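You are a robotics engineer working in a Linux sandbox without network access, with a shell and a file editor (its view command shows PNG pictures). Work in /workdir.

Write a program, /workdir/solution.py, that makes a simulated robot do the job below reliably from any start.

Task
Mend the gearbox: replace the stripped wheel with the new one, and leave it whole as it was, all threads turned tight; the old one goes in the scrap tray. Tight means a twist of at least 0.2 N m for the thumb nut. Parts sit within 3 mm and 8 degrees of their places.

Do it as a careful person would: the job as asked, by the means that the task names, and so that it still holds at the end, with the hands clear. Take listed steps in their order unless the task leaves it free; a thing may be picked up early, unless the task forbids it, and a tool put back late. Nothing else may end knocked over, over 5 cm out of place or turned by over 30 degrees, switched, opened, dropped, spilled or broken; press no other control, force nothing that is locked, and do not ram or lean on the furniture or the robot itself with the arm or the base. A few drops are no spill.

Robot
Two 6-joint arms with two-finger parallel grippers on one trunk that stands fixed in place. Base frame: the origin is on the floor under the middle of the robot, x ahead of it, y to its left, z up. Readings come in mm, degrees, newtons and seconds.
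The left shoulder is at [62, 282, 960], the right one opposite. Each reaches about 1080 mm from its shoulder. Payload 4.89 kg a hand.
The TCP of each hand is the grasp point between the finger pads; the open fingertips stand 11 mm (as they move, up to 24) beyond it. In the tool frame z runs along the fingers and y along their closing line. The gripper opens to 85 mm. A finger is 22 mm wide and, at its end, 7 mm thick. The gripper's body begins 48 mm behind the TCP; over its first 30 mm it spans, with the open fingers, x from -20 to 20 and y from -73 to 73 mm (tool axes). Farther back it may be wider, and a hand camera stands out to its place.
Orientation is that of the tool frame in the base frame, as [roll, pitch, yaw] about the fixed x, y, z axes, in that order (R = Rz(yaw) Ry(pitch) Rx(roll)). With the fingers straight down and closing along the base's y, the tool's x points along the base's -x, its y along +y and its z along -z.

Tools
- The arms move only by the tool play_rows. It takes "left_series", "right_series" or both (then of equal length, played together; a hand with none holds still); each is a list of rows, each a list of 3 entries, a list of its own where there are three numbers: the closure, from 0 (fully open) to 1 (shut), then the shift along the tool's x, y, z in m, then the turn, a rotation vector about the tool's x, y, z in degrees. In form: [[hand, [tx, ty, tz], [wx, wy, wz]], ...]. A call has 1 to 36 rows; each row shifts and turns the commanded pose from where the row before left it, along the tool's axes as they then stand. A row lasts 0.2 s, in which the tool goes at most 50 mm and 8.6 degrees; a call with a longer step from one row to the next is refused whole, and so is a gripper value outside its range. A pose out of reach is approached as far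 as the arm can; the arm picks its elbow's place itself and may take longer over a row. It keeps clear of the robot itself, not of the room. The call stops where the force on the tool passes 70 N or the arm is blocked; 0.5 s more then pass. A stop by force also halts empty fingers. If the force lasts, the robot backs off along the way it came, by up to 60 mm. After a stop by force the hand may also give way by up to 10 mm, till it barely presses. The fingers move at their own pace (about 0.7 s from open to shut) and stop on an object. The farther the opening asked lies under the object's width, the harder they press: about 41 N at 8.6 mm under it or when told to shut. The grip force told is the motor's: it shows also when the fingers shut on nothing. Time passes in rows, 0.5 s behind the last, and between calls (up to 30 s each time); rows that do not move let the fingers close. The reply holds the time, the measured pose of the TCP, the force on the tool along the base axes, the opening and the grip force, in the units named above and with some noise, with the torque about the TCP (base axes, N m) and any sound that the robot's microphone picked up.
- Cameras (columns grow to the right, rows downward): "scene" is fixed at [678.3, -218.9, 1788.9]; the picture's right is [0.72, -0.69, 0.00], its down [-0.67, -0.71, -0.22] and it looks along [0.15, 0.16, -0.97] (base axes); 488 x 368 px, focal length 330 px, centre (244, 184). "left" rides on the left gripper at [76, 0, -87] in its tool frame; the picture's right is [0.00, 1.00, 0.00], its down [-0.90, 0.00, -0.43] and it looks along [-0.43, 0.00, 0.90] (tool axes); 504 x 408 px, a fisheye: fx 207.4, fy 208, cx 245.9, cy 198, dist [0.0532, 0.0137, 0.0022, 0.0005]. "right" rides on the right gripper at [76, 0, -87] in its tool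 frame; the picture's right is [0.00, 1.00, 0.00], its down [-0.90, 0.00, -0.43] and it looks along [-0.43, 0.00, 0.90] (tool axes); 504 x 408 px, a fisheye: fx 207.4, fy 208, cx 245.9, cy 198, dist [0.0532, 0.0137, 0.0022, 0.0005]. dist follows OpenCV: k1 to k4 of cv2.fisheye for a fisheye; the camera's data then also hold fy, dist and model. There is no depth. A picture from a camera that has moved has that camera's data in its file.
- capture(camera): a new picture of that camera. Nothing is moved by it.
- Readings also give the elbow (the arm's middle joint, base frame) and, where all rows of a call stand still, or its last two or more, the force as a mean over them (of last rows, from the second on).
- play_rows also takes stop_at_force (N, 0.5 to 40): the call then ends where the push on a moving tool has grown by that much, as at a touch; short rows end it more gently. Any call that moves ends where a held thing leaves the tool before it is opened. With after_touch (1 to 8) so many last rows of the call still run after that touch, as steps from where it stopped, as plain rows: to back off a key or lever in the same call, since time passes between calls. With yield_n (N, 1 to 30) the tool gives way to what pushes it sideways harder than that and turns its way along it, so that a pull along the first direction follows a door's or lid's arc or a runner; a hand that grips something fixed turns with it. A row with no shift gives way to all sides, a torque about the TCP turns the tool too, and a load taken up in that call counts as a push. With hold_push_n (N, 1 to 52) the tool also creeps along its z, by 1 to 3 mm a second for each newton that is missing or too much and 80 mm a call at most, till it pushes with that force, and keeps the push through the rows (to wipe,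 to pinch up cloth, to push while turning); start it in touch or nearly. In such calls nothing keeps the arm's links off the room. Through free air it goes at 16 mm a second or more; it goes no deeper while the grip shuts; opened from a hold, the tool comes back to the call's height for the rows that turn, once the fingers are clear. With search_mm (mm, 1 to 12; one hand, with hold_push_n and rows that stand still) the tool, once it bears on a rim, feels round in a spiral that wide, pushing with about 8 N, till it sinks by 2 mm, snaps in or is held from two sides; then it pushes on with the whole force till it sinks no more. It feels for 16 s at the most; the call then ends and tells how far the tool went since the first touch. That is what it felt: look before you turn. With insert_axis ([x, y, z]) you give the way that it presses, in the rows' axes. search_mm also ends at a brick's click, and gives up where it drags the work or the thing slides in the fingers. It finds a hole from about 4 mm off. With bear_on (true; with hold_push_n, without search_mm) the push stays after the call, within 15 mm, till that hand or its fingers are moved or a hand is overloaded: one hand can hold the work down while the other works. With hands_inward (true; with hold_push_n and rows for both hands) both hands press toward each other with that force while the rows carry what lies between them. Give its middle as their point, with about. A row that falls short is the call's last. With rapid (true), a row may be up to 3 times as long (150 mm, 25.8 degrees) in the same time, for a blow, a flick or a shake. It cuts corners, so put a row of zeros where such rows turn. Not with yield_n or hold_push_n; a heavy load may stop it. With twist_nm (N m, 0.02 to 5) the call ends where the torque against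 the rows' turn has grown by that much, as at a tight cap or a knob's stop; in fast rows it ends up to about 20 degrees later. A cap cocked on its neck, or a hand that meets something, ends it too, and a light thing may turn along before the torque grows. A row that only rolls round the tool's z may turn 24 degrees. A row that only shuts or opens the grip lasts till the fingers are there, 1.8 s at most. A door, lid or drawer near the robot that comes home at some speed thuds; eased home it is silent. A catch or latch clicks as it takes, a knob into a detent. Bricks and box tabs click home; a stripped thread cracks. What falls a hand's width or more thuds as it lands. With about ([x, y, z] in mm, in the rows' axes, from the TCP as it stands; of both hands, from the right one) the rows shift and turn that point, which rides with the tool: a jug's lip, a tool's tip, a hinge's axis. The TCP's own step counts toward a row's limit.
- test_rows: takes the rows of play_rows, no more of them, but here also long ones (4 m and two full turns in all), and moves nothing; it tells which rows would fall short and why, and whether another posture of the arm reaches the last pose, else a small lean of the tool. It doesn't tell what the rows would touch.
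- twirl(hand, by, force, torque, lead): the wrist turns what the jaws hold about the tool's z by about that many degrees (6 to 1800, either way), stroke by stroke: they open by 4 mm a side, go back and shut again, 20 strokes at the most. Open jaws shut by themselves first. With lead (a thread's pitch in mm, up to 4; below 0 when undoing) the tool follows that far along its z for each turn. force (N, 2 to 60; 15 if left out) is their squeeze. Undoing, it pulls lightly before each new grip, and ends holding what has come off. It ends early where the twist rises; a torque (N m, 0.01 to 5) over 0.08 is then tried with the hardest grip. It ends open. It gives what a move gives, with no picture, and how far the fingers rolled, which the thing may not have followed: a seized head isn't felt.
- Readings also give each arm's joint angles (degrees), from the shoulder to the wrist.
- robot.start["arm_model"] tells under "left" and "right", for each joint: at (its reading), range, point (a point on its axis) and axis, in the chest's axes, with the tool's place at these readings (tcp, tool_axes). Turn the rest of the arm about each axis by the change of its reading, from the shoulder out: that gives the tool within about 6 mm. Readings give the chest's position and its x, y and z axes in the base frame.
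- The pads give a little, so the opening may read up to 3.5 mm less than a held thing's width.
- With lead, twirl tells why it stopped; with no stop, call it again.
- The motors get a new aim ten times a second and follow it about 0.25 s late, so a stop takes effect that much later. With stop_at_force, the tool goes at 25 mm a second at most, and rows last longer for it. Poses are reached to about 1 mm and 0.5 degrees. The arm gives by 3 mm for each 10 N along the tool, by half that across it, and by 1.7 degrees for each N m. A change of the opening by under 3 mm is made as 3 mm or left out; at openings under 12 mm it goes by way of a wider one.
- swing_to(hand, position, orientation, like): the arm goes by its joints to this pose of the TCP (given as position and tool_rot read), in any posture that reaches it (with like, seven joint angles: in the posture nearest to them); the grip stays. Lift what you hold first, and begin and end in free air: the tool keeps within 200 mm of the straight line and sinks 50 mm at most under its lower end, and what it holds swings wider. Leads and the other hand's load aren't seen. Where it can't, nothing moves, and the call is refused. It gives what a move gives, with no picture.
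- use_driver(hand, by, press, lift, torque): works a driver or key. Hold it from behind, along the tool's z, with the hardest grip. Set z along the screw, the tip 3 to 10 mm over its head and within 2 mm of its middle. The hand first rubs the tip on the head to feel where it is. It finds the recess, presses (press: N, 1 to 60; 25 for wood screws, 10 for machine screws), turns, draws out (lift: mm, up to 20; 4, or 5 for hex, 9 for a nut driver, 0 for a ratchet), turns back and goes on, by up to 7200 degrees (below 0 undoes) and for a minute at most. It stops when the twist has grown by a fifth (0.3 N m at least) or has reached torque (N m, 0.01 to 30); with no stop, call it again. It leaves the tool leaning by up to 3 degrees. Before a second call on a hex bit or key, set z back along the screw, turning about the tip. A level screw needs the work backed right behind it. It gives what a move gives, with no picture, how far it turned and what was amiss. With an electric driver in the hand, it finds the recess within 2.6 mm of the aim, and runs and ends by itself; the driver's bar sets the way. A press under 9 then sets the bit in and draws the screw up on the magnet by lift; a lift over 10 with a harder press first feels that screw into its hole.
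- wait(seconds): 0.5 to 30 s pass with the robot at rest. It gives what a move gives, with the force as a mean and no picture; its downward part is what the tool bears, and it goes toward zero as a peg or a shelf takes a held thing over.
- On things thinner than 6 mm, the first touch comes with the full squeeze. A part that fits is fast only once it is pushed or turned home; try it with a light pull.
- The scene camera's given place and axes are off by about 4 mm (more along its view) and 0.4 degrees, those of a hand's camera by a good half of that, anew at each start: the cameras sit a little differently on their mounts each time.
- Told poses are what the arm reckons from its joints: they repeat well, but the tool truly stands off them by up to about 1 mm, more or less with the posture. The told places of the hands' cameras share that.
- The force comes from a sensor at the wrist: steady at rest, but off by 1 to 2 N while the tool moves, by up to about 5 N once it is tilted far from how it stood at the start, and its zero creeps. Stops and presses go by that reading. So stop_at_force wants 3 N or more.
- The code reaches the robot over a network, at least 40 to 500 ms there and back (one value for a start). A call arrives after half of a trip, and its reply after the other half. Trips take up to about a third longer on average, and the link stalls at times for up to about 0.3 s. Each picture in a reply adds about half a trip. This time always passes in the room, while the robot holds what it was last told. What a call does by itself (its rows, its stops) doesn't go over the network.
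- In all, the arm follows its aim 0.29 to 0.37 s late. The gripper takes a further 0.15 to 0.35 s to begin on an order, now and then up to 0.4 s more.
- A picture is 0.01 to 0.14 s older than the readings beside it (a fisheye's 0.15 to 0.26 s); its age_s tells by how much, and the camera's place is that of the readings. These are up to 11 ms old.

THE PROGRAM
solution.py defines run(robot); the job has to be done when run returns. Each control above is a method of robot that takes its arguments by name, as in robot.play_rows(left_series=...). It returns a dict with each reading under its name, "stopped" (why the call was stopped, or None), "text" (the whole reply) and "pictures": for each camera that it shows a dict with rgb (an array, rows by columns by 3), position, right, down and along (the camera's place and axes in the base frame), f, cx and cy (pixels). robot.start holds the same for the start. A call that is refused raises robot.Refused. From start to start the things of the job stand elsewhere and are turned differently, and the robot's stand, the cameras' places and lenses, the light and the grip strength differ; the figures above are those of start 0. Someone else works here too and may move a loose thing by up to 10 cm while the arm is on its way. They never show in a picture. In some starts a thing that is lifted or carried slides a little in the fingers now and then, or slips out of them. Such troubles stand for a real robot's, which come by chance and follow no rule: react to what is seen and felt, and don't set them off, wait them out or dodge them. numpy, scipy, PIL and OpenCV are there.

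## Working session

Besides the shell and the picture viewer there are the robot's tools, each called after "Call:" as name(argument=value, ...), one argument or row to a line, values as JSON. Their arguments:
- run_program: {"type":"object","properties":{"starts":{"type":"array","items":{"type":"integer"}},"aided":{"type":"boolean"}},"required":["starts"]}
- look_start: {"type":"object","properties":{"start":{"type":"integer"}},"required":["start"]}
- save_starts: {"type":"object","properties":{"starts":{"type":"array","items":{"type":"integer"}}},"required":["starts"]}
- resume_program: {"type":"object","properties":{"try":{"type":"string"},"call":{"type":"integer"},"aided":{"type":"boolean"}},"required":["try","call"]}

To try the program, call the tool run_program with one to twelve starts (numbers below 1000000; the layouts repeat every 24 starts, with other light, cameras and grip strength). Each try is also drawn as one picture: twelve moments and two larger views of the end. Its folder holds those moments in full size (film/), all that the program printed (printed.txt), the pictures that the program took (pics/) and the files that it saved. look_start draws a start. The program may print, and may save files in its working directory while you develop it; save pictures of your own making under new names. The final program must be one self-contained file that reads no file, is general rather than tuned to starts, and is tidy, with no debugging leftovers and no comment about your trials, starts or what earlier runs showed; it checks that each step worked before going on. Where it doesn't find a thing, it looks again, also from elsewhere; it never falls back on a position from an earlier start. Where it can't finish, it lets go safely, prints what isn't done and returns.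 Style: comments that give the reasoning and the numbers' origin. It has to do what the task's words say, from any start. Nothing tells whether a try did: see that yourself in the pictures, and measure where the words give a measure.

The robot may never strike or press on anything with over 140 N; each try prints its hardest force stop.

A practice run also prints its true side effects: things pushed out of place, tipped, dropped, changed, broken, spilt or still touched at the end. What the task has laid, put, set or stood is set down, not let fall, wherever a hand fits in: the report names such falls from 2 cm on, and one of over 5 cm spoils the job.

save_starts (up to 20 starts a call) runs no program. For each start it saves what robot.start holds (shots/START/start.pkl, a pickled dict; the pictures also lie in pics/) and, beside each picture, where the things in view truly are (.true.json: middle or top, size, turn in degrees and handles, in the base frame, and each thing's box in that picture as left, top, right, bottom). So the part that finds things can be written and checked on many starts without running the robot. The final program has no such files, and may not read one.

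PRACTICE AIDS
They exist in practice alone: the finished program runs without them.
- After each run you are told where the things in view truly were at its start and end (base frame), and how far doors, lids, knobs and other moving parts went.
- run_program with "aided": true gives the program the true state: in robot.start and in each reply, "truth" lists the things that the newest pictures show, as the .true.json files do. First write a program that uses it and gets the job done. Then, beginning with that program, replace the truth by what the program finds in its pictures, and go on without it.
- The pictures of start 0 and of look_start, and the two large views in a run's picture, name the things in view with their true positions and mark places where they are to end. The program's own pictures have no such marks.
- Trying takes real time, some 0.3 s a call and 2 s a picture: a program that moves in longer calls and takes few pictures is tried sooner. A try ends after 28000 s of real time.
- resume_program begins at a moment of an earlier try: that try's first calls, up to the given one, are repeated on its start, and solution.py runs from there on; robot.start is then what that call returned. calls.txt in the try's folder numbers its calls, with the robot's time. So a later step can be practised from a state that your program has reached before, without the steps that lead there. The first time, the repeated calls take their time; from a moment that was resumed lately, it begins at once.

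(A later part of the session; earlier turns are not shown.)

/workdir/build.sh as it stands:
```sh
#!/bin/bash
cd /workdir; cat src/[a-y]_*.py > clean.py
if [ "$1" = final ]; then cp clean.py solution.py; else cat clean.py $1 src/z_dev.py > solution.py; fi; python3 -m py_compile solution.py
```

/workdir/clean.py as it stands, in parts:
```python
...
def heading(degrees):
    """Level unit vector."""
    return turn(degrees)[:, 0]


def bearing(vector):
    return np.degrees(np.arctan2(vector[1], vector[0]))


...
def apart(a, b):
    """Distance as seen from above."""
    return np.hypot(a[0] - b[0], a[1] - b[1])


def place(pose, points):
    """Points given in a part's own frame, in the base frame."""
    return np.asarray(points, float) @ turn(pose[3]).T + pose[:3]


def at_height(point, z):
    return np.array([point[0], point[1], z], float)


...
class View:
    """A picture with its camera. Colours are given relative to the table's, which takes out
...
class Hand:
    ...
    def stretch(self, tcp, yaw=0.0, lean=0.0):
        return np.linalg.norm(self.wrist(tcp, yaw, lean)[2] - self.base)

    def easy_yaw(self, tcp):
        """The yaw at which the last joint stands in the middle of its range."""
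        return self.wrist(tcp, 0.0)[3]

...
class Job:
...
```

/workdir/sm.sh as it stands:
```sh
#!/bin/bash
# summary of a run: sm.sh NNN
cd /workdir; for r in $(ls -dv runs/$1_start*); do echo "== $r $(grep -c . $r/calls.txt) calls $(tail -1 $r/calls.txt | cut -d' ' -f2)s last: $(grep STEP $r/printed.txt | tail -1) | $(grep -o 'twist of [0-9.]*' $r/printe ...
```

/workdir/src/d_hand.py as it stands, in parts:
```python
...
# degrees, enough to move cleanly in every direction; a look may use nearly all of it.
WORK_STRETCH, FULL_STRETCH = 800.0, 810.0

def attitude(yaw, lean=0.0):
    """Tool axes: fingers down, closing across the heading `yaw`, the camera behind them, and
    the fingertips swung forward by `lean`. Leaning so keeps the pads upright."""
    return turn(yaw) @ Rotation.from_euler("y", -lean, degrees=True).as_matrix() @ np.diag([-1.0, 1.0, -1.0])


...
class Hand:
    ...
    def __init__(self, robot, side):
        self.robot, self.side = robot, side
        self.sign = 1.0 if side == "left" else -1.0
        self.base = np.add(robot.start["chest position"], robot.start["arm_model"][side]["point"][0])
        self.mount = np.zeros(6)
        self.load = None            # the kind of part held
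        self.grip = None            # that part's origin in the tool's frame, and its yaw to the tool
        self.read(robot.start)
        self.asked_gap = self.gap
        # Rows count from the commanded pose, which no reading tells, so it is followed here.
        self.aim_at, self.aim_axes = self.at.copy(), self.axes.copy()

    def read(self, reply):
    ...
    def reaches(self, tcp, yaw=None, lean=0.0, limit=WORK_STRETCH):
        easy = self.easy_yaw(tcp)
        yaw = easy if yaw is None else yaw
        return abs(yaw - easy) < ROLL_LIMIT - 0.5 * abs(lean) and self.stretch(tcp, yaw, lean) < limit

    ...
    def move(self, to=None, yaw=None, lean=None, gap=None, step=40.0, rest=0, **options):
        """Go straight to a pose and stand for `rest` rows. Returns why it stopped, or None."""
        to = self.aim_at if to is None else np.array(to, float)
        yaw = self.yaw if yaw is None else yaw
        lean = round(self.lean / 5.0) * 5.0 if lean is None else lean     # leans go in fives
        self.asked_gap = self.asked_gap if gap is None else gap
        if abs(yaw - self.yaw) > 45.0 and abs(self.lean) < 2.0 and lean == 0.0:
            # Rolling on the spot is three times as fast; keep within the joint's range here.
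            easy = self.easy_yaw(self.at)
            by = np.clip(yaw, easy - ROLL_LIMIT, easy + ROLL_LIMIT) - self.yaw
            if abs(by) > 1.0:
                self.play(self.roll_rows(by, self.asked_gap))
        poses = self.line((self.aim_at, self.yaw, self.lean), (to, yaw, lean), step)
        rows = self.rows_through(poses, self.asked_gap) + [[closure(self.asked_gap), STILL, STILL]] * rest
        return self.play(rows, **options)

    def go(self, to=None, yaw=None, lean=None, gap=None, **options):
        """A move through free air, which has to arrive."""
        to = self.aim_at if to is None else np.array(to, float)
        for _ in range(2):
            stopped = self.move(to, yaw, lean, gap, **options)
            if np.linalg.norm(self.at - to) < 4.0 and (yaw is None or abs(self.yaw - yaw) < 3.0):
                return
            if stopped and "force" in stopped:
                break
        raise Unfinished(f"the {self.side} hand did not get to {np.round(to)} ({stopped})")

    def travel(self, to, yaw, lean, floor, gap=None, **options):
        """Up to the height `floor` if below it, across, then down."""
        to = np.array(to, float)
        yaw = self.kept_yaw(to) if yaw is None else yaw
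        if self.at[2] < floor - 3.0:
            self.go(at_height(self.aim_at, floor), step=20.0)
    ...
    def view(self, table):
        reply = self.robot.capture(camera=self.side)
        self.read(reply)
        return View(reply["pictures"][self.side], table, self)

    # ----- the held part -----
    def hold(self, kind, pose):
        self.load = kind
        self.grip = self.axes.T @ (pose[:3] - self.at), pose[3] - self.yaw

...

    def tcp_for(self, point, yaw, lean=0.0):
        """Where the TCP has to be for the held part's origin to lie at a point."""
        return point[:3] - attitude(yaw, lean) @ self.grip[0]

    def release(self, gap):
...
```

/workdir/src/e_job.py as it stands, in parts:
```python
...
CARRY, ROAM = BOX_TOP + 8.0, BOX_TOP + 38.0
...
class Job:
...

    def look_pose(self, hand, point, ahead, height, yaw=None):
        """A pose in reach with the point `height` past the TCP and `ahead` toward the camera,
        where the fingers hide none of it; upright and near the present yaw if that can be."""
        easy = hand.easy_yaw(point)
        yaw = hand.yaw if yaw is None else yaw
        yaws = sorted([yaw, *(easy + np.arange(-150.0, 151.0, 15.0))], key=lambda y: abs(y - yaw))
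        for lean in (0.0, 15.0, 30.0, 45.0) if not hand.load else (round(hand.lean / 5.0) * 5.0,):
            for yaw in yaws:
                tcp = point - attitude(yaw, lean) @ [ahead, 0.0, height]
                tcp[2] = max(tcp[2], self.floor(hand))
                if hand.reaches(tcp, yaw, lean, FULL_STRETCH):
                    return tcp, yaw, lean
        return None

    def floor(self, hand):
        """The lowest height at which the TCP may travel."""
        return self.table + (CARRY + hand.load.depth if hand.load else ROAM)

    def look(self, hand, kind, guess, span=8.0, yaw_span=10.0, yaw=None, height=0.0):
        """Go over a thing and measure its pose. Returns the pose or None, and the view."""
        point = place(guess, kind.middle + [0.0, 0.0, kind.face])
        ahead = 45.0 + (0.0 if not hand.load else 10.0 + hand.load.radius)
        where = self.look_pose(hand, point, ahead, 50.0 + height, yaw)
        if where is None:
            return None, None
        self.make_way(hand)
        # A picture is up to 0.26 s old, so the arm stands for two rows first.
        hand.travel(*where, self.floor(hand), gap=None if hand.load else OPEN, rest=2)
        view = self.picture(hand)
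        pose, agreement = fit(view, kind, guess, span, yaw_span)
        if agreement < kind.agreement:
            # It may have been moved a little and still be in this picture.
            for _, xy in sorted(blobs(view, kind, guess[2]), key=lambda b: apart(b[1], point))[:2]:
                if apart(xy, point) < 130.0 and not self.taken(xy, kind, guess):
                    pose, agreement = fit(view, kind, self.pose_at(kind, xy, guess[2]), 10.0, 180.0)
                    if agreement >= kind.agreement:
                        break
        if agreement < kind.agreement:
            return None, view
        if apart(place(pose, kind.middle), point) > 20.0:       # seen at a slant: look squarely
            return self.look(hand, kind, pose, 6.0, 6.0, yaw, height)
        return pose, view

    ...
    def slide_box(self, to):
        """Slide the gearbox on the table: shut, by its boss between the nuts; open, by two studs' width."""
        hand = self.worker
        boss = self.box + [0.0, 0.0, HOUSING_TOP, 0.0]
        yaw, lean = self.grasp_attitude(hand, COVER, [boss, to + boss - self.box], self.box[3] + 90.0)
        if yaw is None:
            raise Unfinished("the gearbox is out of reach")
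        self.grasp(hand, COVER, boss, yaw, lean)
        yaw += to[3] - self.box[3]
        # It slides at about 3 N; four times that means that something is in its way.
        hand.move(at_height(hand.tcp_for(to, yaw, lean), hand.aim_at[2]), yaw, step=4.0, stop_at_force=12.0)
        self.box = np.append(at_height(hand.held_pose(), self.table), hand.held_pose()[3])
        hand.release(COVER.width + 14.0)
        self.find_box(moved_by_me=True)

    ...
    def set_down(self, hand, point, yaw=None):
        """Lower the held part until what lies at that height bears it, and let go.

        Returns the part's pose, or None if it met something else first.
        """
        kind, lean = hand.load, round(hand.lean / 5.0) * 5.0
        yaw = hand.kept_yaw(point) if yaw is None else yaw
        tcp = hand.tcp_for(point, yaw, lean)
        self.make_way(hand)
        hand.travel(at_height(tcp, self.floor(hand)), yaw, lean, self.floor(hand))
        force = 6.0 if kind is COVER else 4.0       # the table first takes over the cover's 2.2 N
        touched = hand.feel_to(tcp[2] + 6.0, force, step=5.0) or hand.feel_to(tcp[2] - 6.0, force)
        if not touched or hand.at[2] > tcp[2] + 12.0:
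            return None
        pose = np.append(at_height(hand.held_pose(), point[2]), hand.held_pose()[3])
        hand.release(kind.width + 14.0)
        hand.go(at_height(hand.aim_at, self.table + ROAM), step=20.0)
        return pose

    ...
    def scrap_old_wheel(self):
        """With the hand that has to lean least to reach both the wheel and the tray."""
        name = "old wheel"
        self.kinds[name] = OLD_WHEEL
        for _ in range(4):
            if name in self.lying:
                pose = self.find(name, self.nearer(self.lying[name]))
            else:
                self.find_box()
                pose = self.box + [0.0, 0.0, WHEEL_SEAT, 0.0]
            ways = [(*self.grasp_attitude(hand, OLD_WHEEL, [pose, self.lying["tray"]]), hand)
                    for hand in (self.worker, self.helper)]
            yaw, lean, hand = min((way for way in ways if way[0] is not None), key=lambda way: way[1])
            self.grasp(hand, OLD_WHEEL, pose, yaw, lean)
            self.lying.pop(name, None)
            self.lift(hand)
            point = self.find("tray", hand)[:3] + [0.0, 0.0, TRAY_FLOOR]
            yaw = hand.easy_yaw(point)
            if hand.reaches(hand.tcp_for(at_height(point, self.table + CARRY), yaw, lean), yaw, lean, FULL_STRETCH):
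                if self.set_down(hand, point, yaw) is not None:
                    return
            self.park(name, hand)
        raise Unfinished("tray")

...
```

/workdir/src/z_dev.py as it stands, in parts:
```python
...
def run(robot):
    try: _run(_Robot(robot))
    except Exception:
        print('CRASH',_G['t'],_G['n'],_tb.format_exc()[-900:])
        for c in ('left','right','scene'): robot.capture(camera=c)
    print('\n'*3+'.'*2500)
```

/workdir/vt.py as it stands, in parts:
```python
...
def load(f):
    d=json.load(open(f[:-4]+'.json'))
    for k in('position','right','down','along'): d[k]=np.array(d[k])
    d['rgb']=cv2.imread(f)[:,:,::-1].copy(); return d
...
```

Call:
run_program(
  starts=[0,1,2,3,4,6,7,8,9,10,11,12],
  aided=true,
)

```text
start 0: the program ran to its end; ended at 3 s after 5 calls; force stops 0; side effects: none; picture: runs/015_start0/film.png
truly, at the start (base frame, mm): gear housing middle [841.0, 78.0, 765.0], turned -33.0 degrees; worm shaft middle [880.0, 84.0, 758.0], turned -33.0 degrees; new wheel middle [888.0, 280.0, 763.0], turned -167.0 degrees; gear cover middle [841.0, 78.0, 781.0], turned -33.0 degrees; thumb nut middle [777.0, 61.0, 784.0], turned -33.0 degrees; thumb nut middle [851.0, 12.0, 784.0], turned -33.0 degrees; thumb nut middle [868.0, 119.0, 784.0], turned -33.0 degrees; stripped wheel middle [834.0, 66.0, 766.0], turned -33.0 degrees; scrap tray top [702.0, -194.0, 744.0], turned -96.0 degrees; scrap tray middle [702.0, -194.0, 755.0], turned -96.0 degrees
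truly, at the end (base frame, mm): gear housing middle [841.0, 78.0, 765.0], turned -33.0 degrees; worm shaft middle [880.0, 84.0, 758.0], turned -33.0 degrees; new wheel middle [888.0, 280.0, 763.0], turned -167.0 degrees; gear cover middle [841.0, 78.0, 781.0], turned -33.0 degrees; thumb nut middle [777.0, 61.0, 784.0], turned -33.0 degrees; thumb nut middle [851.0, 12.0, 784.0], turned -33.0 degrees; thumb nut middle [868.0, 119.0, 784.0], turned -33.0 degrees; stripped wheel middle [834.0, 66.0, 766.0], turned -33.0 degrees; scrap tray top [702.0, -194.0, 744.0], turned -96.0 degrees; scrap tray middle [702.0, -194.0, 755.0], turned -96.0 degrees
...........................................................................................................................................................................................................................................................................................................................................................................................................................................................................................................................................................................................................................................................................................................................................................................................................................................................................................................................................................................................................................................................................................................................................................................................................................................................................................................................................................................................................................................................................................................................................................................................................................................................................................................................................................................................................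........................................................................................................................................................................................................................................................................................................................................................................................................................................................................................................................................................................................................................................................................................................................................................................................

start 1: the program ran to its end; ended at 3 s after 5 calls; force stops 0; side effects: none; picture: runs/015_start1/film.png
truly, at the start (base frame, mm): gear housing middle [832.0, -48.0, 765.0], turned -111.0 degrees; worm shaft middle [846.0, -85.0, 758.0], turned -111.0 degrees; new wheel middle [936.0, 90.0, 763.0], turned -53.0 degrees; bronze bush middle [819.0, -43.0, 777.0], turned -111.0 degrees; gear cover middle [832.0, -48.0, 781.0], turned -111.0 degrees; thumb nut middle [801.0, 11.0, 784.0], turned -111.0 degrees; thumb nut middle [770.0, -72.0, 784.0], turned -111.0 degrees; thumb nut middle [878.0, -65.0, 784.0], turned -111.0 degrees; stripped wheel middle [819.0, -43.0, 766.0], turned -111.0 degrees; scrap tray top [849.0, -339.0, 744.0], turned -72.0 degrees; scrap tray middle [849.0, -339.0, 755.0], turned -72.0 degrees
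truly, at the end (base frame, mm): gear housing middle [832.0, -48.0, 765.0], turned -111.0 degrees; worm shaft middle [846.0, -85.0, 758.0], turned -111.0 degrees; new wheel middle [936.0, 90.0, 763.0], turned -53.0 degrees; bronze bush middle [819.0, -43.0, 777.0], turned -111.0 degrees; gear cover middle [832.0, -48.0, 781.0], turned -111.0 degrees; thumb nut middle [801.0, 11.0, 784.0], turned -111.0 degrees; thumb nut middle [770.0, -72.0, 784.0], turned -111.0 degrees; thumb nut middle [878.0, -65.0, 784.0], turned -111.0 degrees; stripped wheel middle [819.0, -43.0, 766.0], turned -111.0 degrees; scrap tray top [849.0, -339.0, 744.0], turned -72.0 degrees; scrap tray middle [849.0, -339.0, 755.0], turned -72.0 degrees
................................................................................................................................................................................................................................................................................................................................................................................................................................................................................................................................................................................................................................................................................................................................................................................................................................................................................................................................................................................................................................................................................................................................................................................................................................................................................................................................................................................................................................................................................................................................................................................................................................................................................................................................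...................................................................................................................................................................................................................................................................................................................................................................................................................................................................................................................................................................................................................................................................................................................................................................................................................................................................

start 2: the program ran to its end; ended at 4 s after 5 calls; force stops 0; side effects: none; picture: runs/015_start2/film.png
truly, at the start (base frame, mm): gear housing middle [771.0, 29.0, 765.0], turned -133.0 degrees; worm shaft middle [770.0, -11.0, 758.0], turned -133.0 degrees; new wheel middle [826.0, 238.0, 763.0], turned -167.0 degrees; bronze bush middle [761.0, 38.0, 777.0], turned -133.0 degrees; gear cover middle [771.0, 29.0, 781.0], turned -133.0 degrees; thumb nut middle [765.0, 95.0, 784.0], turned -133.0 degrees; thumb nut middle [704.0, 31.0, 784.0], turned -133.0 degrees; thumb nut middle [806.0, -5.0, 784.0], turned -133.0 degrees; stripped wheel middle [761.0, 38.0, 766.0], turned -133.0 degrees; scrap tray top [870.0, -195.0, 744.0], turned -96.0 degrees; scrap tray middle [870.0, -195.0, 755.0], turned -96.0 degrees
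truly, at the end (base frame, mm): gear housing middle [771.0, 29.0, 765.0], turned -133.0 degrees; worm shaft middle [770.0, -11.0, 758.0], turned -133.0 degrees; new wheel middle [826.0, 238.0, 763.0], turned -167.0 degrees; bronze bush middle [761.0, 38.0, 777.0], turned -133.0 degrees; gear cover middle [771.0, 29.0, 781.0], turned -133.0 degrees; thumb nut middle [765.0, 95.0, 784.0], turned -133.0 degrees; thumb nut middle [704.0, 31.0, 784.0], turned -133.0 degrees; thumb nut middle [806.0, -5.0, 784.0], turned -133.0 degrees; stripped wheel middle [761.0, 38.0, 766.0], turned -133.0 degrees; scrap tray top [870.0, -195.0, 744.0], turned -96.0 degrees; scrap tray middle [870.0, -195.0, 755.0], turned -96.0 degrees
....................................................................................................................................................................................................................................................................................................................................................................................................................................................................................................................................................................................................................................................................................................................................................................................................................................................................................................................................................................................................................................................................................................................................................................................................................................................................................................................................................................................................................................................................................................................................................................................................................................................................................................................................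...............................................................................................................................................................................................................................................................................................................................................................................................................................................................................................................................................................................................................................................................................................................................................................................................................................................................

start 3: the program ran to its end; ended at 3 s after 5 calls; force stops 0; side effects: none; picture: runs/015_start3/film.png
truly, at the start (base frame, mm): gear housing middle [743.0, 36.0, 765.0], turned -53.0 degrees; worm shaft middle [781.0, 29.0, 758.0], turned -53.0 degrees; new wheel middle [814.0, 197.0, 763.0], turned -70.0 degrees; bronze bush middle [732.0, 28.0, 777.0], turned -53.0 degrees; gear cover middle [743.0, 36.0, 781.0], turned -53.0 degrees; thumb nut middle [676.0, 42.0, 784.0], turned -53.0 degrees; thumb nut middle [730.0, -29.0, 784.0], turned -53.0 degrees; thumb nut middle [782.0, 66.0, 784.0], turned -53.0 degrees; stripped wheel middle [732.0, 28.0, 766.0], turned -53.0 degrees; scrap tray top [936.0, -16.0, 744.0], turned 101.0 degrees
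truly, at the end (base frame, mm): gear housing middle [743.0, 36.0, 765.0], turned -53.0 degrees; worm shaft middle [781.0, 29.0, 758.0], turned -53.0 degrees; new wheel middle [814.0, 197.0, 763.0], turned -70.0 degrees; bronze bush middle [732.0, 28.0, 777.0], turned -53.0 degrees; gear cover middle [743.0, 36.0, 781.0], turned -53.0 degrees; thumb nut middle [676.0, 42.0, 784.0], turned -53.0 degrees; thumb nut middle [730.0, -29.0, 784.0], turned -53.0 degrees; thumb nut middle [782.0, 66.0, 784.0], turned -53.0 degrees; stripped wheel middle [732.0, 28.0, 766.0], turned -53.0 degrees; scrap tray top [936.0, -16.0, 744.0], turned 101.0 degrees
..............................................................................................................................................................................................................................................................................................................................................................................................................................................................................................................................................................................................................................................................................................................................................................................................................................................................................................................................................................................................................................................................................................................................................................................................................................................................................................................................................................................................................................................................................................................................................................................................................................................................................................................................................................................................................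.....................................................................................................................................................................................................................................................................................................................................................................................................................................................................................................................................................................................................................................................................................................................................................................................

start 4: the program ran to its end; ended at 5 s after 5 calls; force stops 0; side effects: none; picture: runs/015_start4/film.png
truly, at the start (base frame, mm): gear housing middle [746.0, 26.0, 765.0], turned -138.0 degrees; worm shaft middle [742.0, -14.0, 758.0], turned -138.0 degrees; new wheel middle [932.0, 128.0, 763.0], turned 50.0 degrees; bronze bush middle [737.0, 36.0, 777.0], turned -138.0 degrees; gear cover middle [746.0, 26.0, 781.0], turned -138.0 degrees; thumb nut middle [746.0, 92.0, 784.0], turned -138.0 degrees; thumb nut middle [680.0, 33.0, 784.0], turned -138.0 degrees; thumb nut middle [779.0, -11.0, 784.0], turned -138.0 degrees; stripped wheel middle [737.0, 36.0, 766.0], turned -138.0 degrees; scrap tray top [952.0, -248.0, 744.0], turned -124.0 degrees
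truly, at the end (base frame, mm): gear housing middle [746.0, 26.0, 765.0], turned -138.0 degrees; worm shaft middle [742.0, -14.0, 758.0], turned -138.0 degrees; new wheel middle [932.0, 128.0, 763.0], turned 50.0 degrees; bronze bush middle [737.0, 36.0, 777.0], turned -138.0 degrees; gear cover middle [746.0, 26.0, 781.0], turned -138.0 degrees; thumb nut middle [746.0, 92.0, 784.0], turned -138.0 degrees; thumb nut middle [680.0, 33.0, 784.0], turned -138.0 degrees; thumb nut middle [779.0, -11.0, 784.0], turned -138.0 degrees; stripped wheel middle [737.0, 36.0, 766.0], turned -138.0 degrees; scrap tray top [952.0, -248.0, 744.0], turned -124.0 degrees
....................................................................................................................................................................................................................................................................................................................................................................................................................................................................................................................................................................................................................................................................................................................................................................................................................................................................................................................................................................................................................................................................................................................................................................................................................................................................................................................................................................................................................................................................................................................................................................................................................................................................................................................................................................................................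...............................................................................................................................................................................................................................................................................................................................................................................................................................................................................................................................................................................................................................................................................................................................................................................................

start 6: the program ran to its end; ended at 5 s after 5 calls; force stops 0; side effects: none; picture: runs/015_start6/film.png
truly, at the start (base frame, mm): gear housing middle [846.0, -46.0, 765.0], turned -24.0 degrees; worm shaft middle [884.0, -34.0, 758.0], turned -24.0 degrees; new wheel middle [924.0, 155.0, 763.0], turned 99.0 degrees; bronze bush middle [841.0, -58.0, 777.0], turned -24.0 degrees; gear cover middle [846.0, -46.0, 781.0], turned -24.0 degrees; thumb nut middle [786.0, -73.0, 784.0], turned -24.0 degrees; thumb nut middle [866.0, -109.0, 784.0], turned -24.0 degrees; thumb nut middle [866.0, -1.0, 784.0], turned -24.0 degrees; stripped wheel middle [841.0, -58.0, 766.0], turned -24.0 degrees; scrap tray top [719.0, -342.0, 744.0], turned -71.0 degrees; scrap tray middle [719.0, -342.0, 755.0], turned -71.0 degrees
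truly, at the end (base frame, mm): gear housing middle [846.0, -46.0, 765.0], turned -24.0 degrees; worm shaft middle [884.0, -34.0, 758.0], turned -24.0 degrees; new wheel middle [924.0, 155.0, 763.0], turned 99.0 degrees; bronze bush middle [841.0, -58.0, 777.0], turned -24.0 degrees; gear cover middle [846.0, -46.0, 781.0], turned -24.0 degrees; thumb nut middle [786.0, -73.0, 784.0], turned -24.0 degrees; thumb nut middle [866.0, -109.0, 784.0], turned -24.0 degrees; thumb nut middle [866.0, -1.0, 784.0], turned -24.0 degrees; stripped wheel middle [841.0, -58.0, 766.0], turned -24.0 degrees; scrap tray top [719.0, -342.0, 744.0], turned -71.0 degrees; scrap tray middle [719.0, -342.0, 755.0], turned -71.0 degrees
.......................................................................................................................................................................................................................................................................................................................................................................................................................................................................................................................................................................................................................................................................................................................................................................................................................................................................................................................................................................................................................................................................................................................................................................................................................................................................................................................................................................................................................................................................................................................................................................................................................................................................................................................................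............................................................................................................................................................................................................................................................................................................................................................................................................................................................................................................................................................................................................................................................................................................................................................................................................................................................

start 7: the program ran to its end; ended at 2 s after 5 calls; force stops 0; side effects: none; picture: runs/015_start7/film.png
truly, at the start (base frame, mm): gear housing middle [775.0, -55.0, 765.0], turned -30.0 degrees; worm shaft middle [814.0, -47.0, 758.0], turned -30.0 degrees; new wheel middle [953.0, -59.0, 763.0], turned 168.0 degrees; bronze bush middle [769.0, -67.0, 777.0], turned -30.0 degrees; gear cover middle [775.0, -55.0, 781.0], turned -30.0 degrees; thumb nut middle [712.0, -76.0, 784.0], turned -30.0 degrees; thumb nut middle [788.0, -120.0, 784.0], turned -30.0 degrees; thumb nut middle [800.0, -12.0, 784.0], turned -30.0 degrees; stripped wheel middle [769.0, -67.0, 766.0], turned -30.0 degrees; scrap tray top [851.0, -246.0, 744.0], turned -96.0 degrees; scrap tray middle [851.0, -246.0, 755.0], turned -96.0 degrees
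truly, at the end (base frame, mm): gear housing middle [775.0, -55.0, 765.0], turned -30.0 degrees; worm shaft middle [814.0, -47.0, 758.0], turned -30.0 degrees; new wheel middle [953.0, -59.0, 763.0], turned 168.0 degrees; bronze bush middle [769.0, -67.0, 777.0], turned -30.0 degrees; gear cover middle [775.0, -55.0, 781.0], turned -30.0 degrees; thumb nut middle [712.0, -76.0, 784.0], turned -30.0 degrees; thumb nut middle [788.0, -120.0, 784.0], turned -30.0 degrees; thumb nut middle [800.0, -12.0, 784.0], turned -30.0 degrees; stripped wheel middle [769.0, -67.0, 766.0], turned -30.0 degrees; scrap tray top [851.0, -246.0, 744.0], turned -96.0 degrees; scrap tray middle [851.0, -246.0, 755.0], turned -96.0 degrees
.....................................................................................................................................................................................................................................................................................................................................................................................................................................................................................................................................................................................................................................................................................................................................................................................................................................................................................................................................................................................................................................................................................................................................................................................................................................................................................................................................................................................................................................................................................................................................................................................................................................................................................................................................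..............................................................................................................................................................................................................................................................................................................................................................................................................................................................................................................................................................................................................................................................................................................................................................................................................................................................

start 8: the program ran to its end; ended at 3 s after 5 calls; force stops 0; side effects: none; picture: runs/015_start8/film.png
truly, at the start (base frame, mm): gear housing middle [854.0, -17.0, 765.0], turned -145.0 degrees; worm shaft middle [845.0, -55.0, 758.0], turned -145.0 degrees; new wheel middle [764.0, 138.0, 763.0], turned -101.0 degrees; bronze bush middle [846.0, -6.0, 777.0], turned -145.0 degrees; gear cover middle [854.0, -17.0, 781.0], turned -145.0 degrees; thumb nut middle [861.0, 49.0, 784.0], turned -145.0 degrees; thumb nut middle [789.0, -2.0, 784.0], turned -145.0 degrees; thumb nut middle [883.0, -57.0, 784.0], turned -145.0 degrees; stripped wheel middle [846.0, -6.0, 766.0], turned -145.0 degrees; scrap tray top [908.0, -246.0, 744.0], turned -71.0 degrees
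truly, at the end (base frame, mm): gear housing middle [854.0, -17.0, 765.0], turned -145.0 degrees; worm shaft middle [845.0, -55.0, 758.0], turned -145.0 degrees; new wheel middle [764.0, 138.0, 763.0], turned -101.0 degrees; bronze bush middle [846.0, -6.0, 777.0], turned -145.0 degrees; gear cover middle [854.0, -17.0, 781.0], turned -145.0 degrees; thumb nut middle [861.0, 49.0, 784.0], turned -145.0 degrees; thumb nut middle [789.0, -2.0, 784.0], turned -145.0 degrees; thumb nut middle [883.0, -57.0, 784.0], turned -145.0 degrees; stripped wheel middle [846.0, -6.0, 766.0], turned -145.0 degrees; scrap tray top [908.0, -246.0, 744.0], turned -71.0 degrees
.................................................................................................................................................................................................................................................................................................................................................................................................................................................................................................................................................................................................................................................................................................................................................................................................................................................................................................................................................................................................................................................................................................................................................................................................................................................................................................................................................................................................................................................................................................................................................................................................................................................................................................................................................................................................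..................................................................................................................................................................................................................................................................................................................................................................................................................................................................................................................................................................................................................................................................................................................................................................................................

start 9: the program ran to its end; ended at 3 s after 5 calls; force stops 0; side effects: none; picture: runs/015_start9/film.png
truly, at the start (base frame, mm): gear housing middle [800.0, 43.0, 765.0], turned -53.0 degrees; worm shaft middle [839.0, 35.0, 758.0], turned -53.0 degrees; new wheel middle [941.0, 171.0, 763.0], turned -23.0 degrees; bronze bush middle [789.0, 35.0, 777.0], turned -53.0 degrees; gear cover middle [800.0, 43.0, 781.0], turned -53.0 degrees; thumb nut middle [734.0, 48.0, 784.0], turned -53.0 degrees; thumb nut middle [787.0, -22.0, 784.0], turned -53.0 degrees; thumb nut middle [840.0, 72.0, 784.0], turned -53.0 degrees; stripped wheel middle [789.0, 35.0, 766.0], turned -53.0 degrees; scrap tray top [806.0, -149.0, 744.0], turned 6.0 degrees; scrap tray middle [806.0, -149.0, 755.0], turned 6.0 degrees
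truly, at the end (base frame, mm): gear housing middle [800.0, 43.0, 765.0], turned -53.0 degrees; worm shaft middle [839.0, 35.0, 758.0], turned -53.0 degrees; new wheel middle [941.0, 171.0, 763.0], turned -23.0 degrees; bronze bush middle [789.0, 35.0, 777.0], turned -53.0 degrees; gear cover middle [800.0, 43.0, 781.0], turned -53.0 degrees; thumb nut middle [734.0, 48.0, 784.0], turned -53.0 degrees; thumb nut middle [787.0, -22.0, 784.0], turned -53.0 degrees; thumb nut middle [840.0, 72.0, 784.0], turned -53.0 degrees; stripped wheel middle [789.0, 35.0, 766.0], turned -53.0 degrees; scrap tray top [806.0, -149.0, 744.0], turned 6.0 degrees; scrap tray middle [806.0, -149.0, 755.0], turned 6.0 degrees
.................................................................................................................................................................................................................................................................................................................................................................................................................................................................................................................................................................................................................................................................................................................................................................................................................................................................................................................................................................................................................................................................................................................................................................................................................................................................................................................................................................................................................................................................................................................................................................................................................................................................................................................................................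..................................................................................................................................................................................................................................................................................................................................................................................................................................................................................................................................................................................................................................................................................................................................................................................................................................................

start 10: the program ran to its end; ended at 4 s after 5 calls; force stops 0; side effects: none; picture: runs/015_start10/film.png
truly, at the start (base frame, mm): gear housing middle [764.0, 140.0, 765.0], turned -102.0 degrees; worm shaft middle [783.0, 106.0, 758.0], turned -102.0 degrees; new wheel middle [915.0, 73.0, 763.0], turned -150.0 degrees; bronze bush middle [751.0, 143.0, 777.0], turned -102.0 degrees; gear cover middle [764.0, 140.0, 781.0], turned -102.0 degrees; thumb nut middle [725.0, 194.0, 784.0], turned -102.0 degrees; thumb nut middle [706.0, 108.0, 784.0], turned -102.0 degrees; thumb nut middle [812.0, 130.0, 784.0], turned -102.0 degrees; stripped wheel middle [751.0, 143.0, 766.0], turned -102.0 degrees; scrap tray top [815.0, -159.0, 744.0], turned -96.0 degrees; scrap tray middle [815.0, -159.0, 755.0], turned -96.0 degrees
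truly, at the end (base frame, mm): gear housing middle [764.0, 140.0, 765.0], turned -102.0 degrees; worm shaft middle [783.0, 106.0, 758.0], turned -102.0 degrees; new wheel middle [915.0, 73.0, 763.0], turned -150.0 degrees; bronze bush middle [751.0, 143.0, 777.0], turned -102.0 degrees; gear cover middle [764.0, 140.0, 781.0], turned -102.0 degrees; thumb nut middle [725.0, 194.0, 784.0], turned -102.0 degrees; thumb nut middle [706.0, 108.0, 784.0], turned -102.0 degrees; thumb nut middle [812.0, 130.0, 784.0], turned -102.0 degrees; stripped wheel middle [751.0, 143.0, 766.0], turned -102.0 degrees; scrap tray top [815.0, -159.0, 744.0], turned -96.0 degrees; scrap tray middle [815.0, -159.0, 755.0], turned -96.0 degrees
..............................................................................................................................................................................................................................................................................................................................................................................................................................................................................................................................................................................................................................................................................................................................................................................................................................................................................................................................................................................................................................................................................................................................................................................................................................................................................................................................................................................................................................................................................................................................................................................................................................................................................................................................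.....................................................................................................................................................................................................................................................................................................................................................................................................................................................................................................................................................................................................................................................................................................................................................................................................................................................................

start 11: the program ran to its end; ended at 2 s after 5 calls; force stops 0; side effects: none; picture: runs/015_start11/film.png
truly, at the start (base frame, mm): gear housing middle [832.0, 6.0, 765.0], turned -33.0 degrees; worm shaft middle [871.0, 12.0, 758.0], turned -33.0 degrees; new wheel middle [849.0, 168.0, 763.0], turned 63.0 degrees; bronze bush middle [825.0, -5.0, 777.0], turned -33.0 degrees; gear cover middle [832.0, 6.0, 781.0], turned -33.0 degrees; thumb nut middle [768.0, -12.0, 784.0], turned -33.0 degrees; thumb nut middle [842.0, -59.0, 784.0], turned -33.0 degrees; thumb nut middle [859.0, 48.0, 784.0], turned -33.0 degrees; stripped wheel middle [825.0, -5.0, 766.0], turned -33.0 degrees; scrap tray top [824.0, -194.0, 744.0], turned -67.0 degrees; scrap tray middle [824.0, -194.0, 755.0], turned -67.0 degrees
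truly, at the end (base frame, mm): gear housing middle [832.0, 6.0, 765.0], turned -33.0 degrees; worm shaft middle [871.0, 12.0, 758.0], turned -33.0 degrees; new wheel middle [849.0, 168.0, 763.0], turned 63.0 degrees; bronze bush middle [825.0, -5.0, 777.0], turned -33.0 degrees; gear cover middle [832.0, 6.0, 781.0], turned -33.0 degrees; thumb nut middle [768.0, -12.0, 784.0], turned -33.0 degrees; thumb nut middle [842.0, -59.0, 784.0], turned -33.0 degrees; thumb nut middle [859.0, 48.0, 784.0], turned -33.0 degrees; stripped wheel middle [825.0, -5.0, 766.0], turned -33.0 degrees; scrap tray top [824.0, -194.0, 744.0], turned -67.0 degrees; scrap tray middle [824.0, -194.0, 755.0], turned -67.0 degrees
...............................................................................................................................................................................................................................................................................................................................................................................................................................................................................................................................................................................................................................................................................................................................................................................................................................................................................................................................................................................................................................................................................................................................................................................................................................................................................................................................................................................................................................................................................................................................................................................................................................................................................................................................................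....................................................................................................................................................................................................................................................................................................................................................................................................................................................................................................................................................................................................................................................................................................................................................................................................................................................

start 12: the program ran to its end; ended at 3 s after 5 calls; force stops 0; side effects: none; picture: runs/015_start12/film.png
truly, at the start (base frame, mm): gear housing middle [783.0, 190.0, 765.0], turned -31.0 degrees; worm shaft middle [822.0, 198.0, 758.0], turned -31.0 degrees; new wheel middle [960.0, 43.0, 763.0], turned -15.0 degrees; bronze bush middle [776.0, 178.0, 777.0], turned -31.0 degrees; gear cover middle [783.0, 190.0, 781.0], turned -31.0 degrees; thumb nut middle [720.0, 170.0, 784.0], turned -31.0 degrees; thumb nut middle [795.0, 125.0, 784.0], turned -31.0 degrees; thumb nut middle [808.0, 232.0, 784.0], turned -31.0 degrees; stripped wheel middle [776.0, 178.0, 766.0], turned -31.0 degrees; scrap tray top [894.0, -185.0, 744.0], turned -62.0 degrees
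truly, at the end (base frame, mm): gear housing middle [783.0, 190.0, 765.0], turned -31.0 degrees; worm shaft middle [822.0, 198.0, 758.0], turned -31.0 degrees; new wheel middle [960.0, 43.0, 763.0], turned -15.0 degrees; bronze bush middle [776.0, 178.0, 777.0], turned -31.0 degrees; gear cover middle [783.0, 190.0, 781.0], turned -31.0 degrees; thumb nut middle [720.0, 170.0, 784.0], turned -31.0 degrees; thumb nut middle [795.0, 125.0, 784.0], turned -31.0 degrees; thumb nut middle [808.0, 232.0, 784.0], turned -31.0 degrees; stripped wheel middle [776.0, 178.0, 766.0], turned -31.0 degrees; scrap tray top [894.0, -185.0, 744.0], turned -62.0 degrees
.......................................................................................................................................................................................................................................................................................................................................................................................................................................................................................................................................................................................................................................................................................................................................................................................................................................................................................................................................................................................................................................................................................................................................................................................................................................................................................................................................................................................................................................................................................................................................................................................................................................................................................................................................................................................................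............................................................................................................................................................................................................................................................................................................................................................................................................................................................................................................................................................................................................................................................................................................................................................................................
```

```bash
cd /workdir; ./sm.sh 015; grep -h HELD runs/015*/printed.txt | tr -s ' ' | tr '\n' ';' | sed 's/ HELD //g' | cut -c1-2500
```

```text
== runs/015_start0 5 calls 3.3s last: STEP find the gearbox | 
  survey3 raised KeyError('right_position')
  prepare3 raised KeyError('right_position')
KeyError: 'right_position'
== runs/015_start1 5 calls 2.7s last: STEP find the gearbox | 
  survey2 raised KeyError('left_position')
  prepare2 raised KeyError('left_position')
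KeyError: 'left_position'
== runs/015_start2 5 calls 3.3s last: STEP find the gearbox | 
  survey2 raised KeyError('left_position')
  prepare2 raised KeyError('left_position')
KeyError: 'left_position'
== runs/015_start3 5 calls 2.8s last: STEP find the gearbox | 
  survey2 raised KeyError('right_position')
  prepare2 raised KeyError('right_position')
KeyError: 'right_position'
== runs/015_start4 5 calls 4.6s last: STEP find the gearbox | 
  survey2 raised KeyError('left_position')
  prepare2 raised KeyError('left_position')
KeyError: 'left_position'
== runs/015_start6 5 calls 4.5s last: STEP find the gearbox | 
  survey2 raised KeyError('right_position')
  prepare2 raised KeyError('right_position')
KeyError: 'right_position'
== runs/015_start7 5 calls 2.1s last: STEP find the gearbox | 
  survey2 raised KeyError('right_position')
  prepare2 raised KeyError('right_position')
KeyError: 'right_position'
== runs/015_start8 5 calls 2.6s last: STEP find the gearbox | 
  survey2 raised KeyError('left_position')
  prepare2 raised KeyError('left_position')
KeyError: 'left_position'
== runs/015_start9 5 calls 2.6s last: STEP find the gearbox | 
  survey2 raised KeyError('right_position')
  prepare2 raised KeyError('right_position')
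KeyError: 'right_position'
== runs/015_start10 5 calls 3.6s last: STEP find the gearbox | 
  survey2 raised KeyError('left_position')
  prepare2 raised KeyError('left_position')
KeyError: 'left_position'
== runs/015_start11 5 calls 2.0s last: STEP find the gearbox | 
  survey2 raised KeyError('left_position')
  prepare2 raised KeyError('left_position')
KeyError: 'left_position'
== runs/015_start12 5 calls 2.8s last: STEP find the gearbox | 
  survey2 raised KeyError('left_position')
  prepare2 raised KeyError('left_position')
KeyError: 'left_position'
```

```bash
cd /workdir && python3 - <<'E'
def sub(s,a,b,n=1):
    assert s.count(a)>=1,a
    return s.replace(a,b)
s=open('src/d_hand.py').read()
s=sub(s,'''        reply = self.robot.capture(camera=self.side)
        self.read(reply)
        return View(reply["pictures"][self.side], table, self)
''','''        return View(self.robot.capture(camera=self.side)["pictures"][self.side], table, self)
''')
open('src/d_hand.py','w').write(s)
s=open('src/z_dev.py').read()
s=sub(s,"    print('\\n'*3+'.'*2500)\n","    _F.close()\n")
s=sub(s,"_G={'t'","import builtins as _b\n_F=open('log.txt','w')\ndef print(*a,**k): _b.print(*a,file=_F,flush=True,**k)\n_G={'t'")
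open('src/z_dev.py','w').write(s)
E
sed -i 's/printed.txt/log.txt/g' sm.sh; ./build.sh
```

```text
(no output)
```

Call:
run_program(
  starts=[3],
  aided=true,
)

```text
start 3: the program ran to its end; ended at 491 s after 240 calls; force stops 0; side effects: gear wheel worn is still touched; picture: runs/016_start3/film.png
truly, at the start (base frame, mm): gear housing middle [743.0, 36.0, 765.0], turned -53.0 degrees; worm shaft middle [781.0, 29.0, 758.0], turned -53.0 degrees; new wheel middle [814.0, 197.0, 763.0], turned -70.0 degrees; bronze bush middle [732.0, 28.0, 777.0], turned -53.0 degrees; gear cover middle [743.0, 36.0, 781.0], turned -53.0 degrees; thumb nut middle [676.0, 42.0, 784.0], turned -53.0 degrees; thumb nut middle [730.0, -29.0, 784.0], turned -53.0 degrees; thumb nut middle [782.0, 66.0, 784.0], turned -53.0 degrees; stripped wheel middle [732.0, 28.0, 766.0], turned -53.0 degrees; scrap tray top [936.0, -16.0, 744.0], turned 101.0 degrees
truly, at the end (base frame, mm): gear housing middle [744.0, 44.0, 765.0], turned -52.0 degrees; worm shaft middle [783.0, 37.0, 758.0], turned -52.0 degrees; new wheel middle [814.0, 197.0, 763.0], turned -70.0 degrees; bronze bush middle [911.0, 220.0, 750.0], turned -52.0 degrees; gear cover middle [712.0, 279.0, 750.0], turned -52.0 degrees; thumb nut middle [695.0, 170.0, 747.0], turned 109.0 degrees; thumb nut middle [740.0, -106.0, 747.0], turned 93.0 degrees; thumb nut middle [669.0, -135.0, 747.0], turned 81.0 degrees; stripped wheel middle [887.0, 43.0, 842.0], turned -54.0 degrees; scrap tray top [936.0, -16.0, 744.0], turned 101.0 degrees; scrap tray middle [936.0, -16.0, 755.0], turned 101.0 degrees; leaflet middle [1164.0, -56.0, 873.0], turned -87.0 degrees
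```

```bash
cd /workdir; ls runs/016_start3; ./sm.sh 016; grep -h HELD runs/016*/log.txt | tr -s ' ' | tr '\n' ';' | sed 's/ HELD //g' | cut -c1-2500
```

```text
calls.txt
film
film.png
log.txt
pics
printed.txt
solution.py
== runs/016_start3 240 calls 490.4s last: STEP put the stripped wheel in the tray | 
   !489 #236 play_rows left hand out of reach, approached as far as the arm can: row 2 (row 2: joint 3 at its end (1 is at the shoulder); short by 19.0 mm and 0.0 degrees)
   !490 #237 play_rows left hand out of reach, approached as far as the arm can: row 1 (row 1: joint 3 at its end (1 is at the shoulder); short by 8.0 mm and 0.0 degrees)
<run_path>.Unfinished: the left hand did not get to [949. -19. 854.] (out of reach)
```

```bash
cd /workdir && tail -32 runs/016_start3/log.txt | cut -c1-200 | head -14; cat > t.py <<'E'
import pickle,types
exec(open('clean.py').read())
st=pickle.load(open('shots/3/start.pkl','rb'))
j=Job(types.SimpleNamespace(start=st)); h=j.hands[0]
print(h.base,h.stretch(np.array([679,71.2,964.5]),10.6,33.8))
print(st['arm_model']['left']['point'], st['chest position'], st['chest axes'])
for l in (0,10,20,30): print(l,h.stretch(np.array([949,-19,854.]),h.easy_yaw(np.array([936,-16,744.])),l),h.easy_yaw(np.array([936,-16,744.])))
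E
python3 t.py
```

```text
  park 450 #214 bush [910.   220.4  739.46 -51.49]
STEP put the stripped wheel in the tray
   fit453 #216 housing [733.11  36.65 739.46 -51.52] q1.00 err [-0.33  2.05] dz -0.5 yaw 0.5 tilt 0
  feel_to 458 #219 to 801.9 {'step': 5.0} False l [727.5  38.1 802.6] y-18.1 l19.8 F[-0.9 -0.3  0.6] T0.05 gap36.0
  align 458 #220 l err [-0.25 -0.31  0.28] 0.2
  feel_to 460 #221 to 797.9  False l [727.7  38.3 797.8] y-18.1 l19.8 F[-0.9 -0.4  0.3] T0.06 gap36.0
  grasp 462 #222 stripped wheel l [728.1  38.4 798.4] y-18.1 l19.9 F[-1.55 -1.35  1.05] T0.05 gap22.0 grip [14.26 -0.   54.97]
  feel_to 465 #223 to 828.4 {'force': 9.0, 'step': 3.0} False l [728.5  38.7 828.4] y-18.1 l19.8 F[-1.3  0.2 -1. ] T0.01 gap22.0
  survey 478 #231 
   fit485 #234 scrap tray [935.68 -14.2  739.46 -79.07] q1.00 err [-0.32  1.8 ] dz -0.5 yaw -0.1 tilt 0
   !489 #236 play_rows left hand out of reach, approached as far as the arm can: row 2 (row 2: joint 3 at its end (1 is at the shoulder); short by 19.0 mm and 0.0 degrees)
   !490 #237 play_rows left hand out of reach, approached as far as the arm can: row 1 (row 1: joint 3 at its end (1 is at the shoulder); short by 8.0 mm and 0.0 degrees)
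CRASH 489.9 237 Traceback (most recent call last):
  File "solution.py", line 1556, in run
[ 60.1 419.9 960. ] 534.5589097943734
[[60.0, 420.0, 0.0], [41.9, 283.2, 0.0], [41.9, 283.2, 0.0], [54.1, 413.7, 425.0], [431.0, 363.8, 329.2], [414.3, 237.9, 329.2], [513.5, 224.9, 229.2]] [0.1, -0.1, 960.0] [[1.0, 0.0, 0.0], [0.0, 1.0, 0.0], [0.0, 0.0, 1.0]]
0 892.6734422897041 -18.585562717319448
10 849.5550312170792 -18.585562717319448
20 810.2049450593283 -18.585562717319448
30 776.4760715772427 -18.585562717319448
```

```bash
cd /workdir && python3 - <<'E'
def sub(s,a,b,n=1):
    assert s.count(a)>=1,a
    return s.replace(a,b)
s=open('src/d_hand.py').read()
s=sub(s,"WORK_STRETCH, FULL_STRETCH = 800.0, 810.0","WORK_STRETCH, FULL_STRETCH = 800.0, 807.0")
s=sub(s,'''        self.grip = None            # that part's origin in the tool's frame, and its yaw to the tool
''','''        self.grip = None            # that part's origin in the tool's frame, and its yaw to the tool
        self.level_lean = 0.0       # the lean at which it hangs level
''')
s=sub(s,'''        self.load = kind
''','''        self.load, self.level_lean = kind, round(self.lean / 5.0) * 5.0
''')
s=sub(s,'''    def tcp_for(self, point, yaw, lean=0.0):
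        """Where the TCP has to be for the held part's origin to lie at a point."""
        return point[:3] - attitude(yaw, lean) @ self.grip[0]
''','''    def tcp_for(self, point, yaw):
        """Where the TCP has to be for the held part's origin to lie at a point."""
        return point[:3] - attitude(yaw, self.level_lean) @ self.grip[0]
''')
s=sub(s,'''        lean = round(self.lean / 5.0) * 5.0 if lean is None else lean     # leans go in fives
''','''        lean = round(self.lean / 5.0) * 5.0 if lean is None else lean     # leans go in fives
        lean = self.level_lean if self.load else lean
''')
s=sub(s,'''        for _ in range(2):
            stopped = self.move(to, yaw, lean, gap, **options)
            if np.linalg.norm(self.at - to) < 4.0 and (yaw is None or abs(self.yaw - yaw) < 3.0):
                return
            if stopped and "force" in stopped:
                break
''','''        for _ in range(2):
            stopped = self.move(to, yaw, lean, gap, **options)
            turned = yaw is None or abs(self.yaw - yaw) < 3.0
            if np.linalg.norm(self.at - to) < 4.0 and turned:
                return
            if stopped and "force" in stopped:
                break
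            if stopped and (apart(self.at, to) > 6.0 or not turned):
                # Between two poses at the end of the reach the straight way may leave it.
                inward = 50.0 * heading(bearing(self.base - to))
                self.move(self.at + inward)
                self.move(at_height(to + inward, max(to[2], self.at[2])), yaw, lean, gap)
''')
open('src/d_hand.py','w').write(s)

s=open('src/e_job.py').read()
a=s.index('    def look_pose'); b=s.index('    def floor(')
s=s[:a]+'''    def look_pose(self, hand, point, ahead, height, yaw=None):
        """A pose in reach with the point `height` past the TCP and `ahead` toward the camera,
        where the fingers hide none of it; upright and near the present yaw if that can be.

        A loaded hand may not lean to get farther, so it looks from where it gets to.
        """
        easy = hand.easy_yaw(point)
        yaw = hand.yaw if yaw is None else yaw
        yaws = sorted([yaw, *(easy + np.arange(-150.0, 151.0, 15.0))], key=lambda y: abs(y - yaw))
        choices = [(lean, 0.0) for lean in (0.0, 15.0, 30.0, 45.0)]
        if hand.load:
            choices = [(hand.level_lean, short) for short in (0.0, 30.0, 60.0, 90.0, 120.0)]
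        for (lean, short), yaw in itertools.product(choices, yaws):
            tcp = point - attitude(yaw, lean) @ [ahead, 0.0, height] - short * heading(easy)
            tcp[2] = max(tcp[2], self.floor(hand))
            if hand.reaches(tcp, yaw, lean, FULL_STRETCH):
                return tcp, yaw, lean
        return None

'''+s[b:]
s=sub(s,"hand.tcp_for(to, yaw, lean)","hand.tcp_for(to, yaw)")
s=sub(s,"kind, lean = hand.load, round(hand.lean / 5.0) * 5.0","kind, lean = hand.load, hand.level_lean")
s=sub(s,"hand.tcp_for(point, yaw, lean)","hand.tcp_for(point, yaw)")
s=sub(s,"hand.tcp_for(at_height(point, self.table + CARRY), yaw, lean)","hand.tcp_for(at_height(point, self.table + CARRY), yaw)")
s=sub(s,'''        if apart(place(pose, kind.middle), point) > 20.0:       # seen at a slant: look squarely
''','''        if apart(place(pose, kind.middle), point) > 20.0:       # seen at a slant: look squarely
''')
open('src/e_job.py','w').write(s)
E
./build.sh
```

```text
(no output)
```

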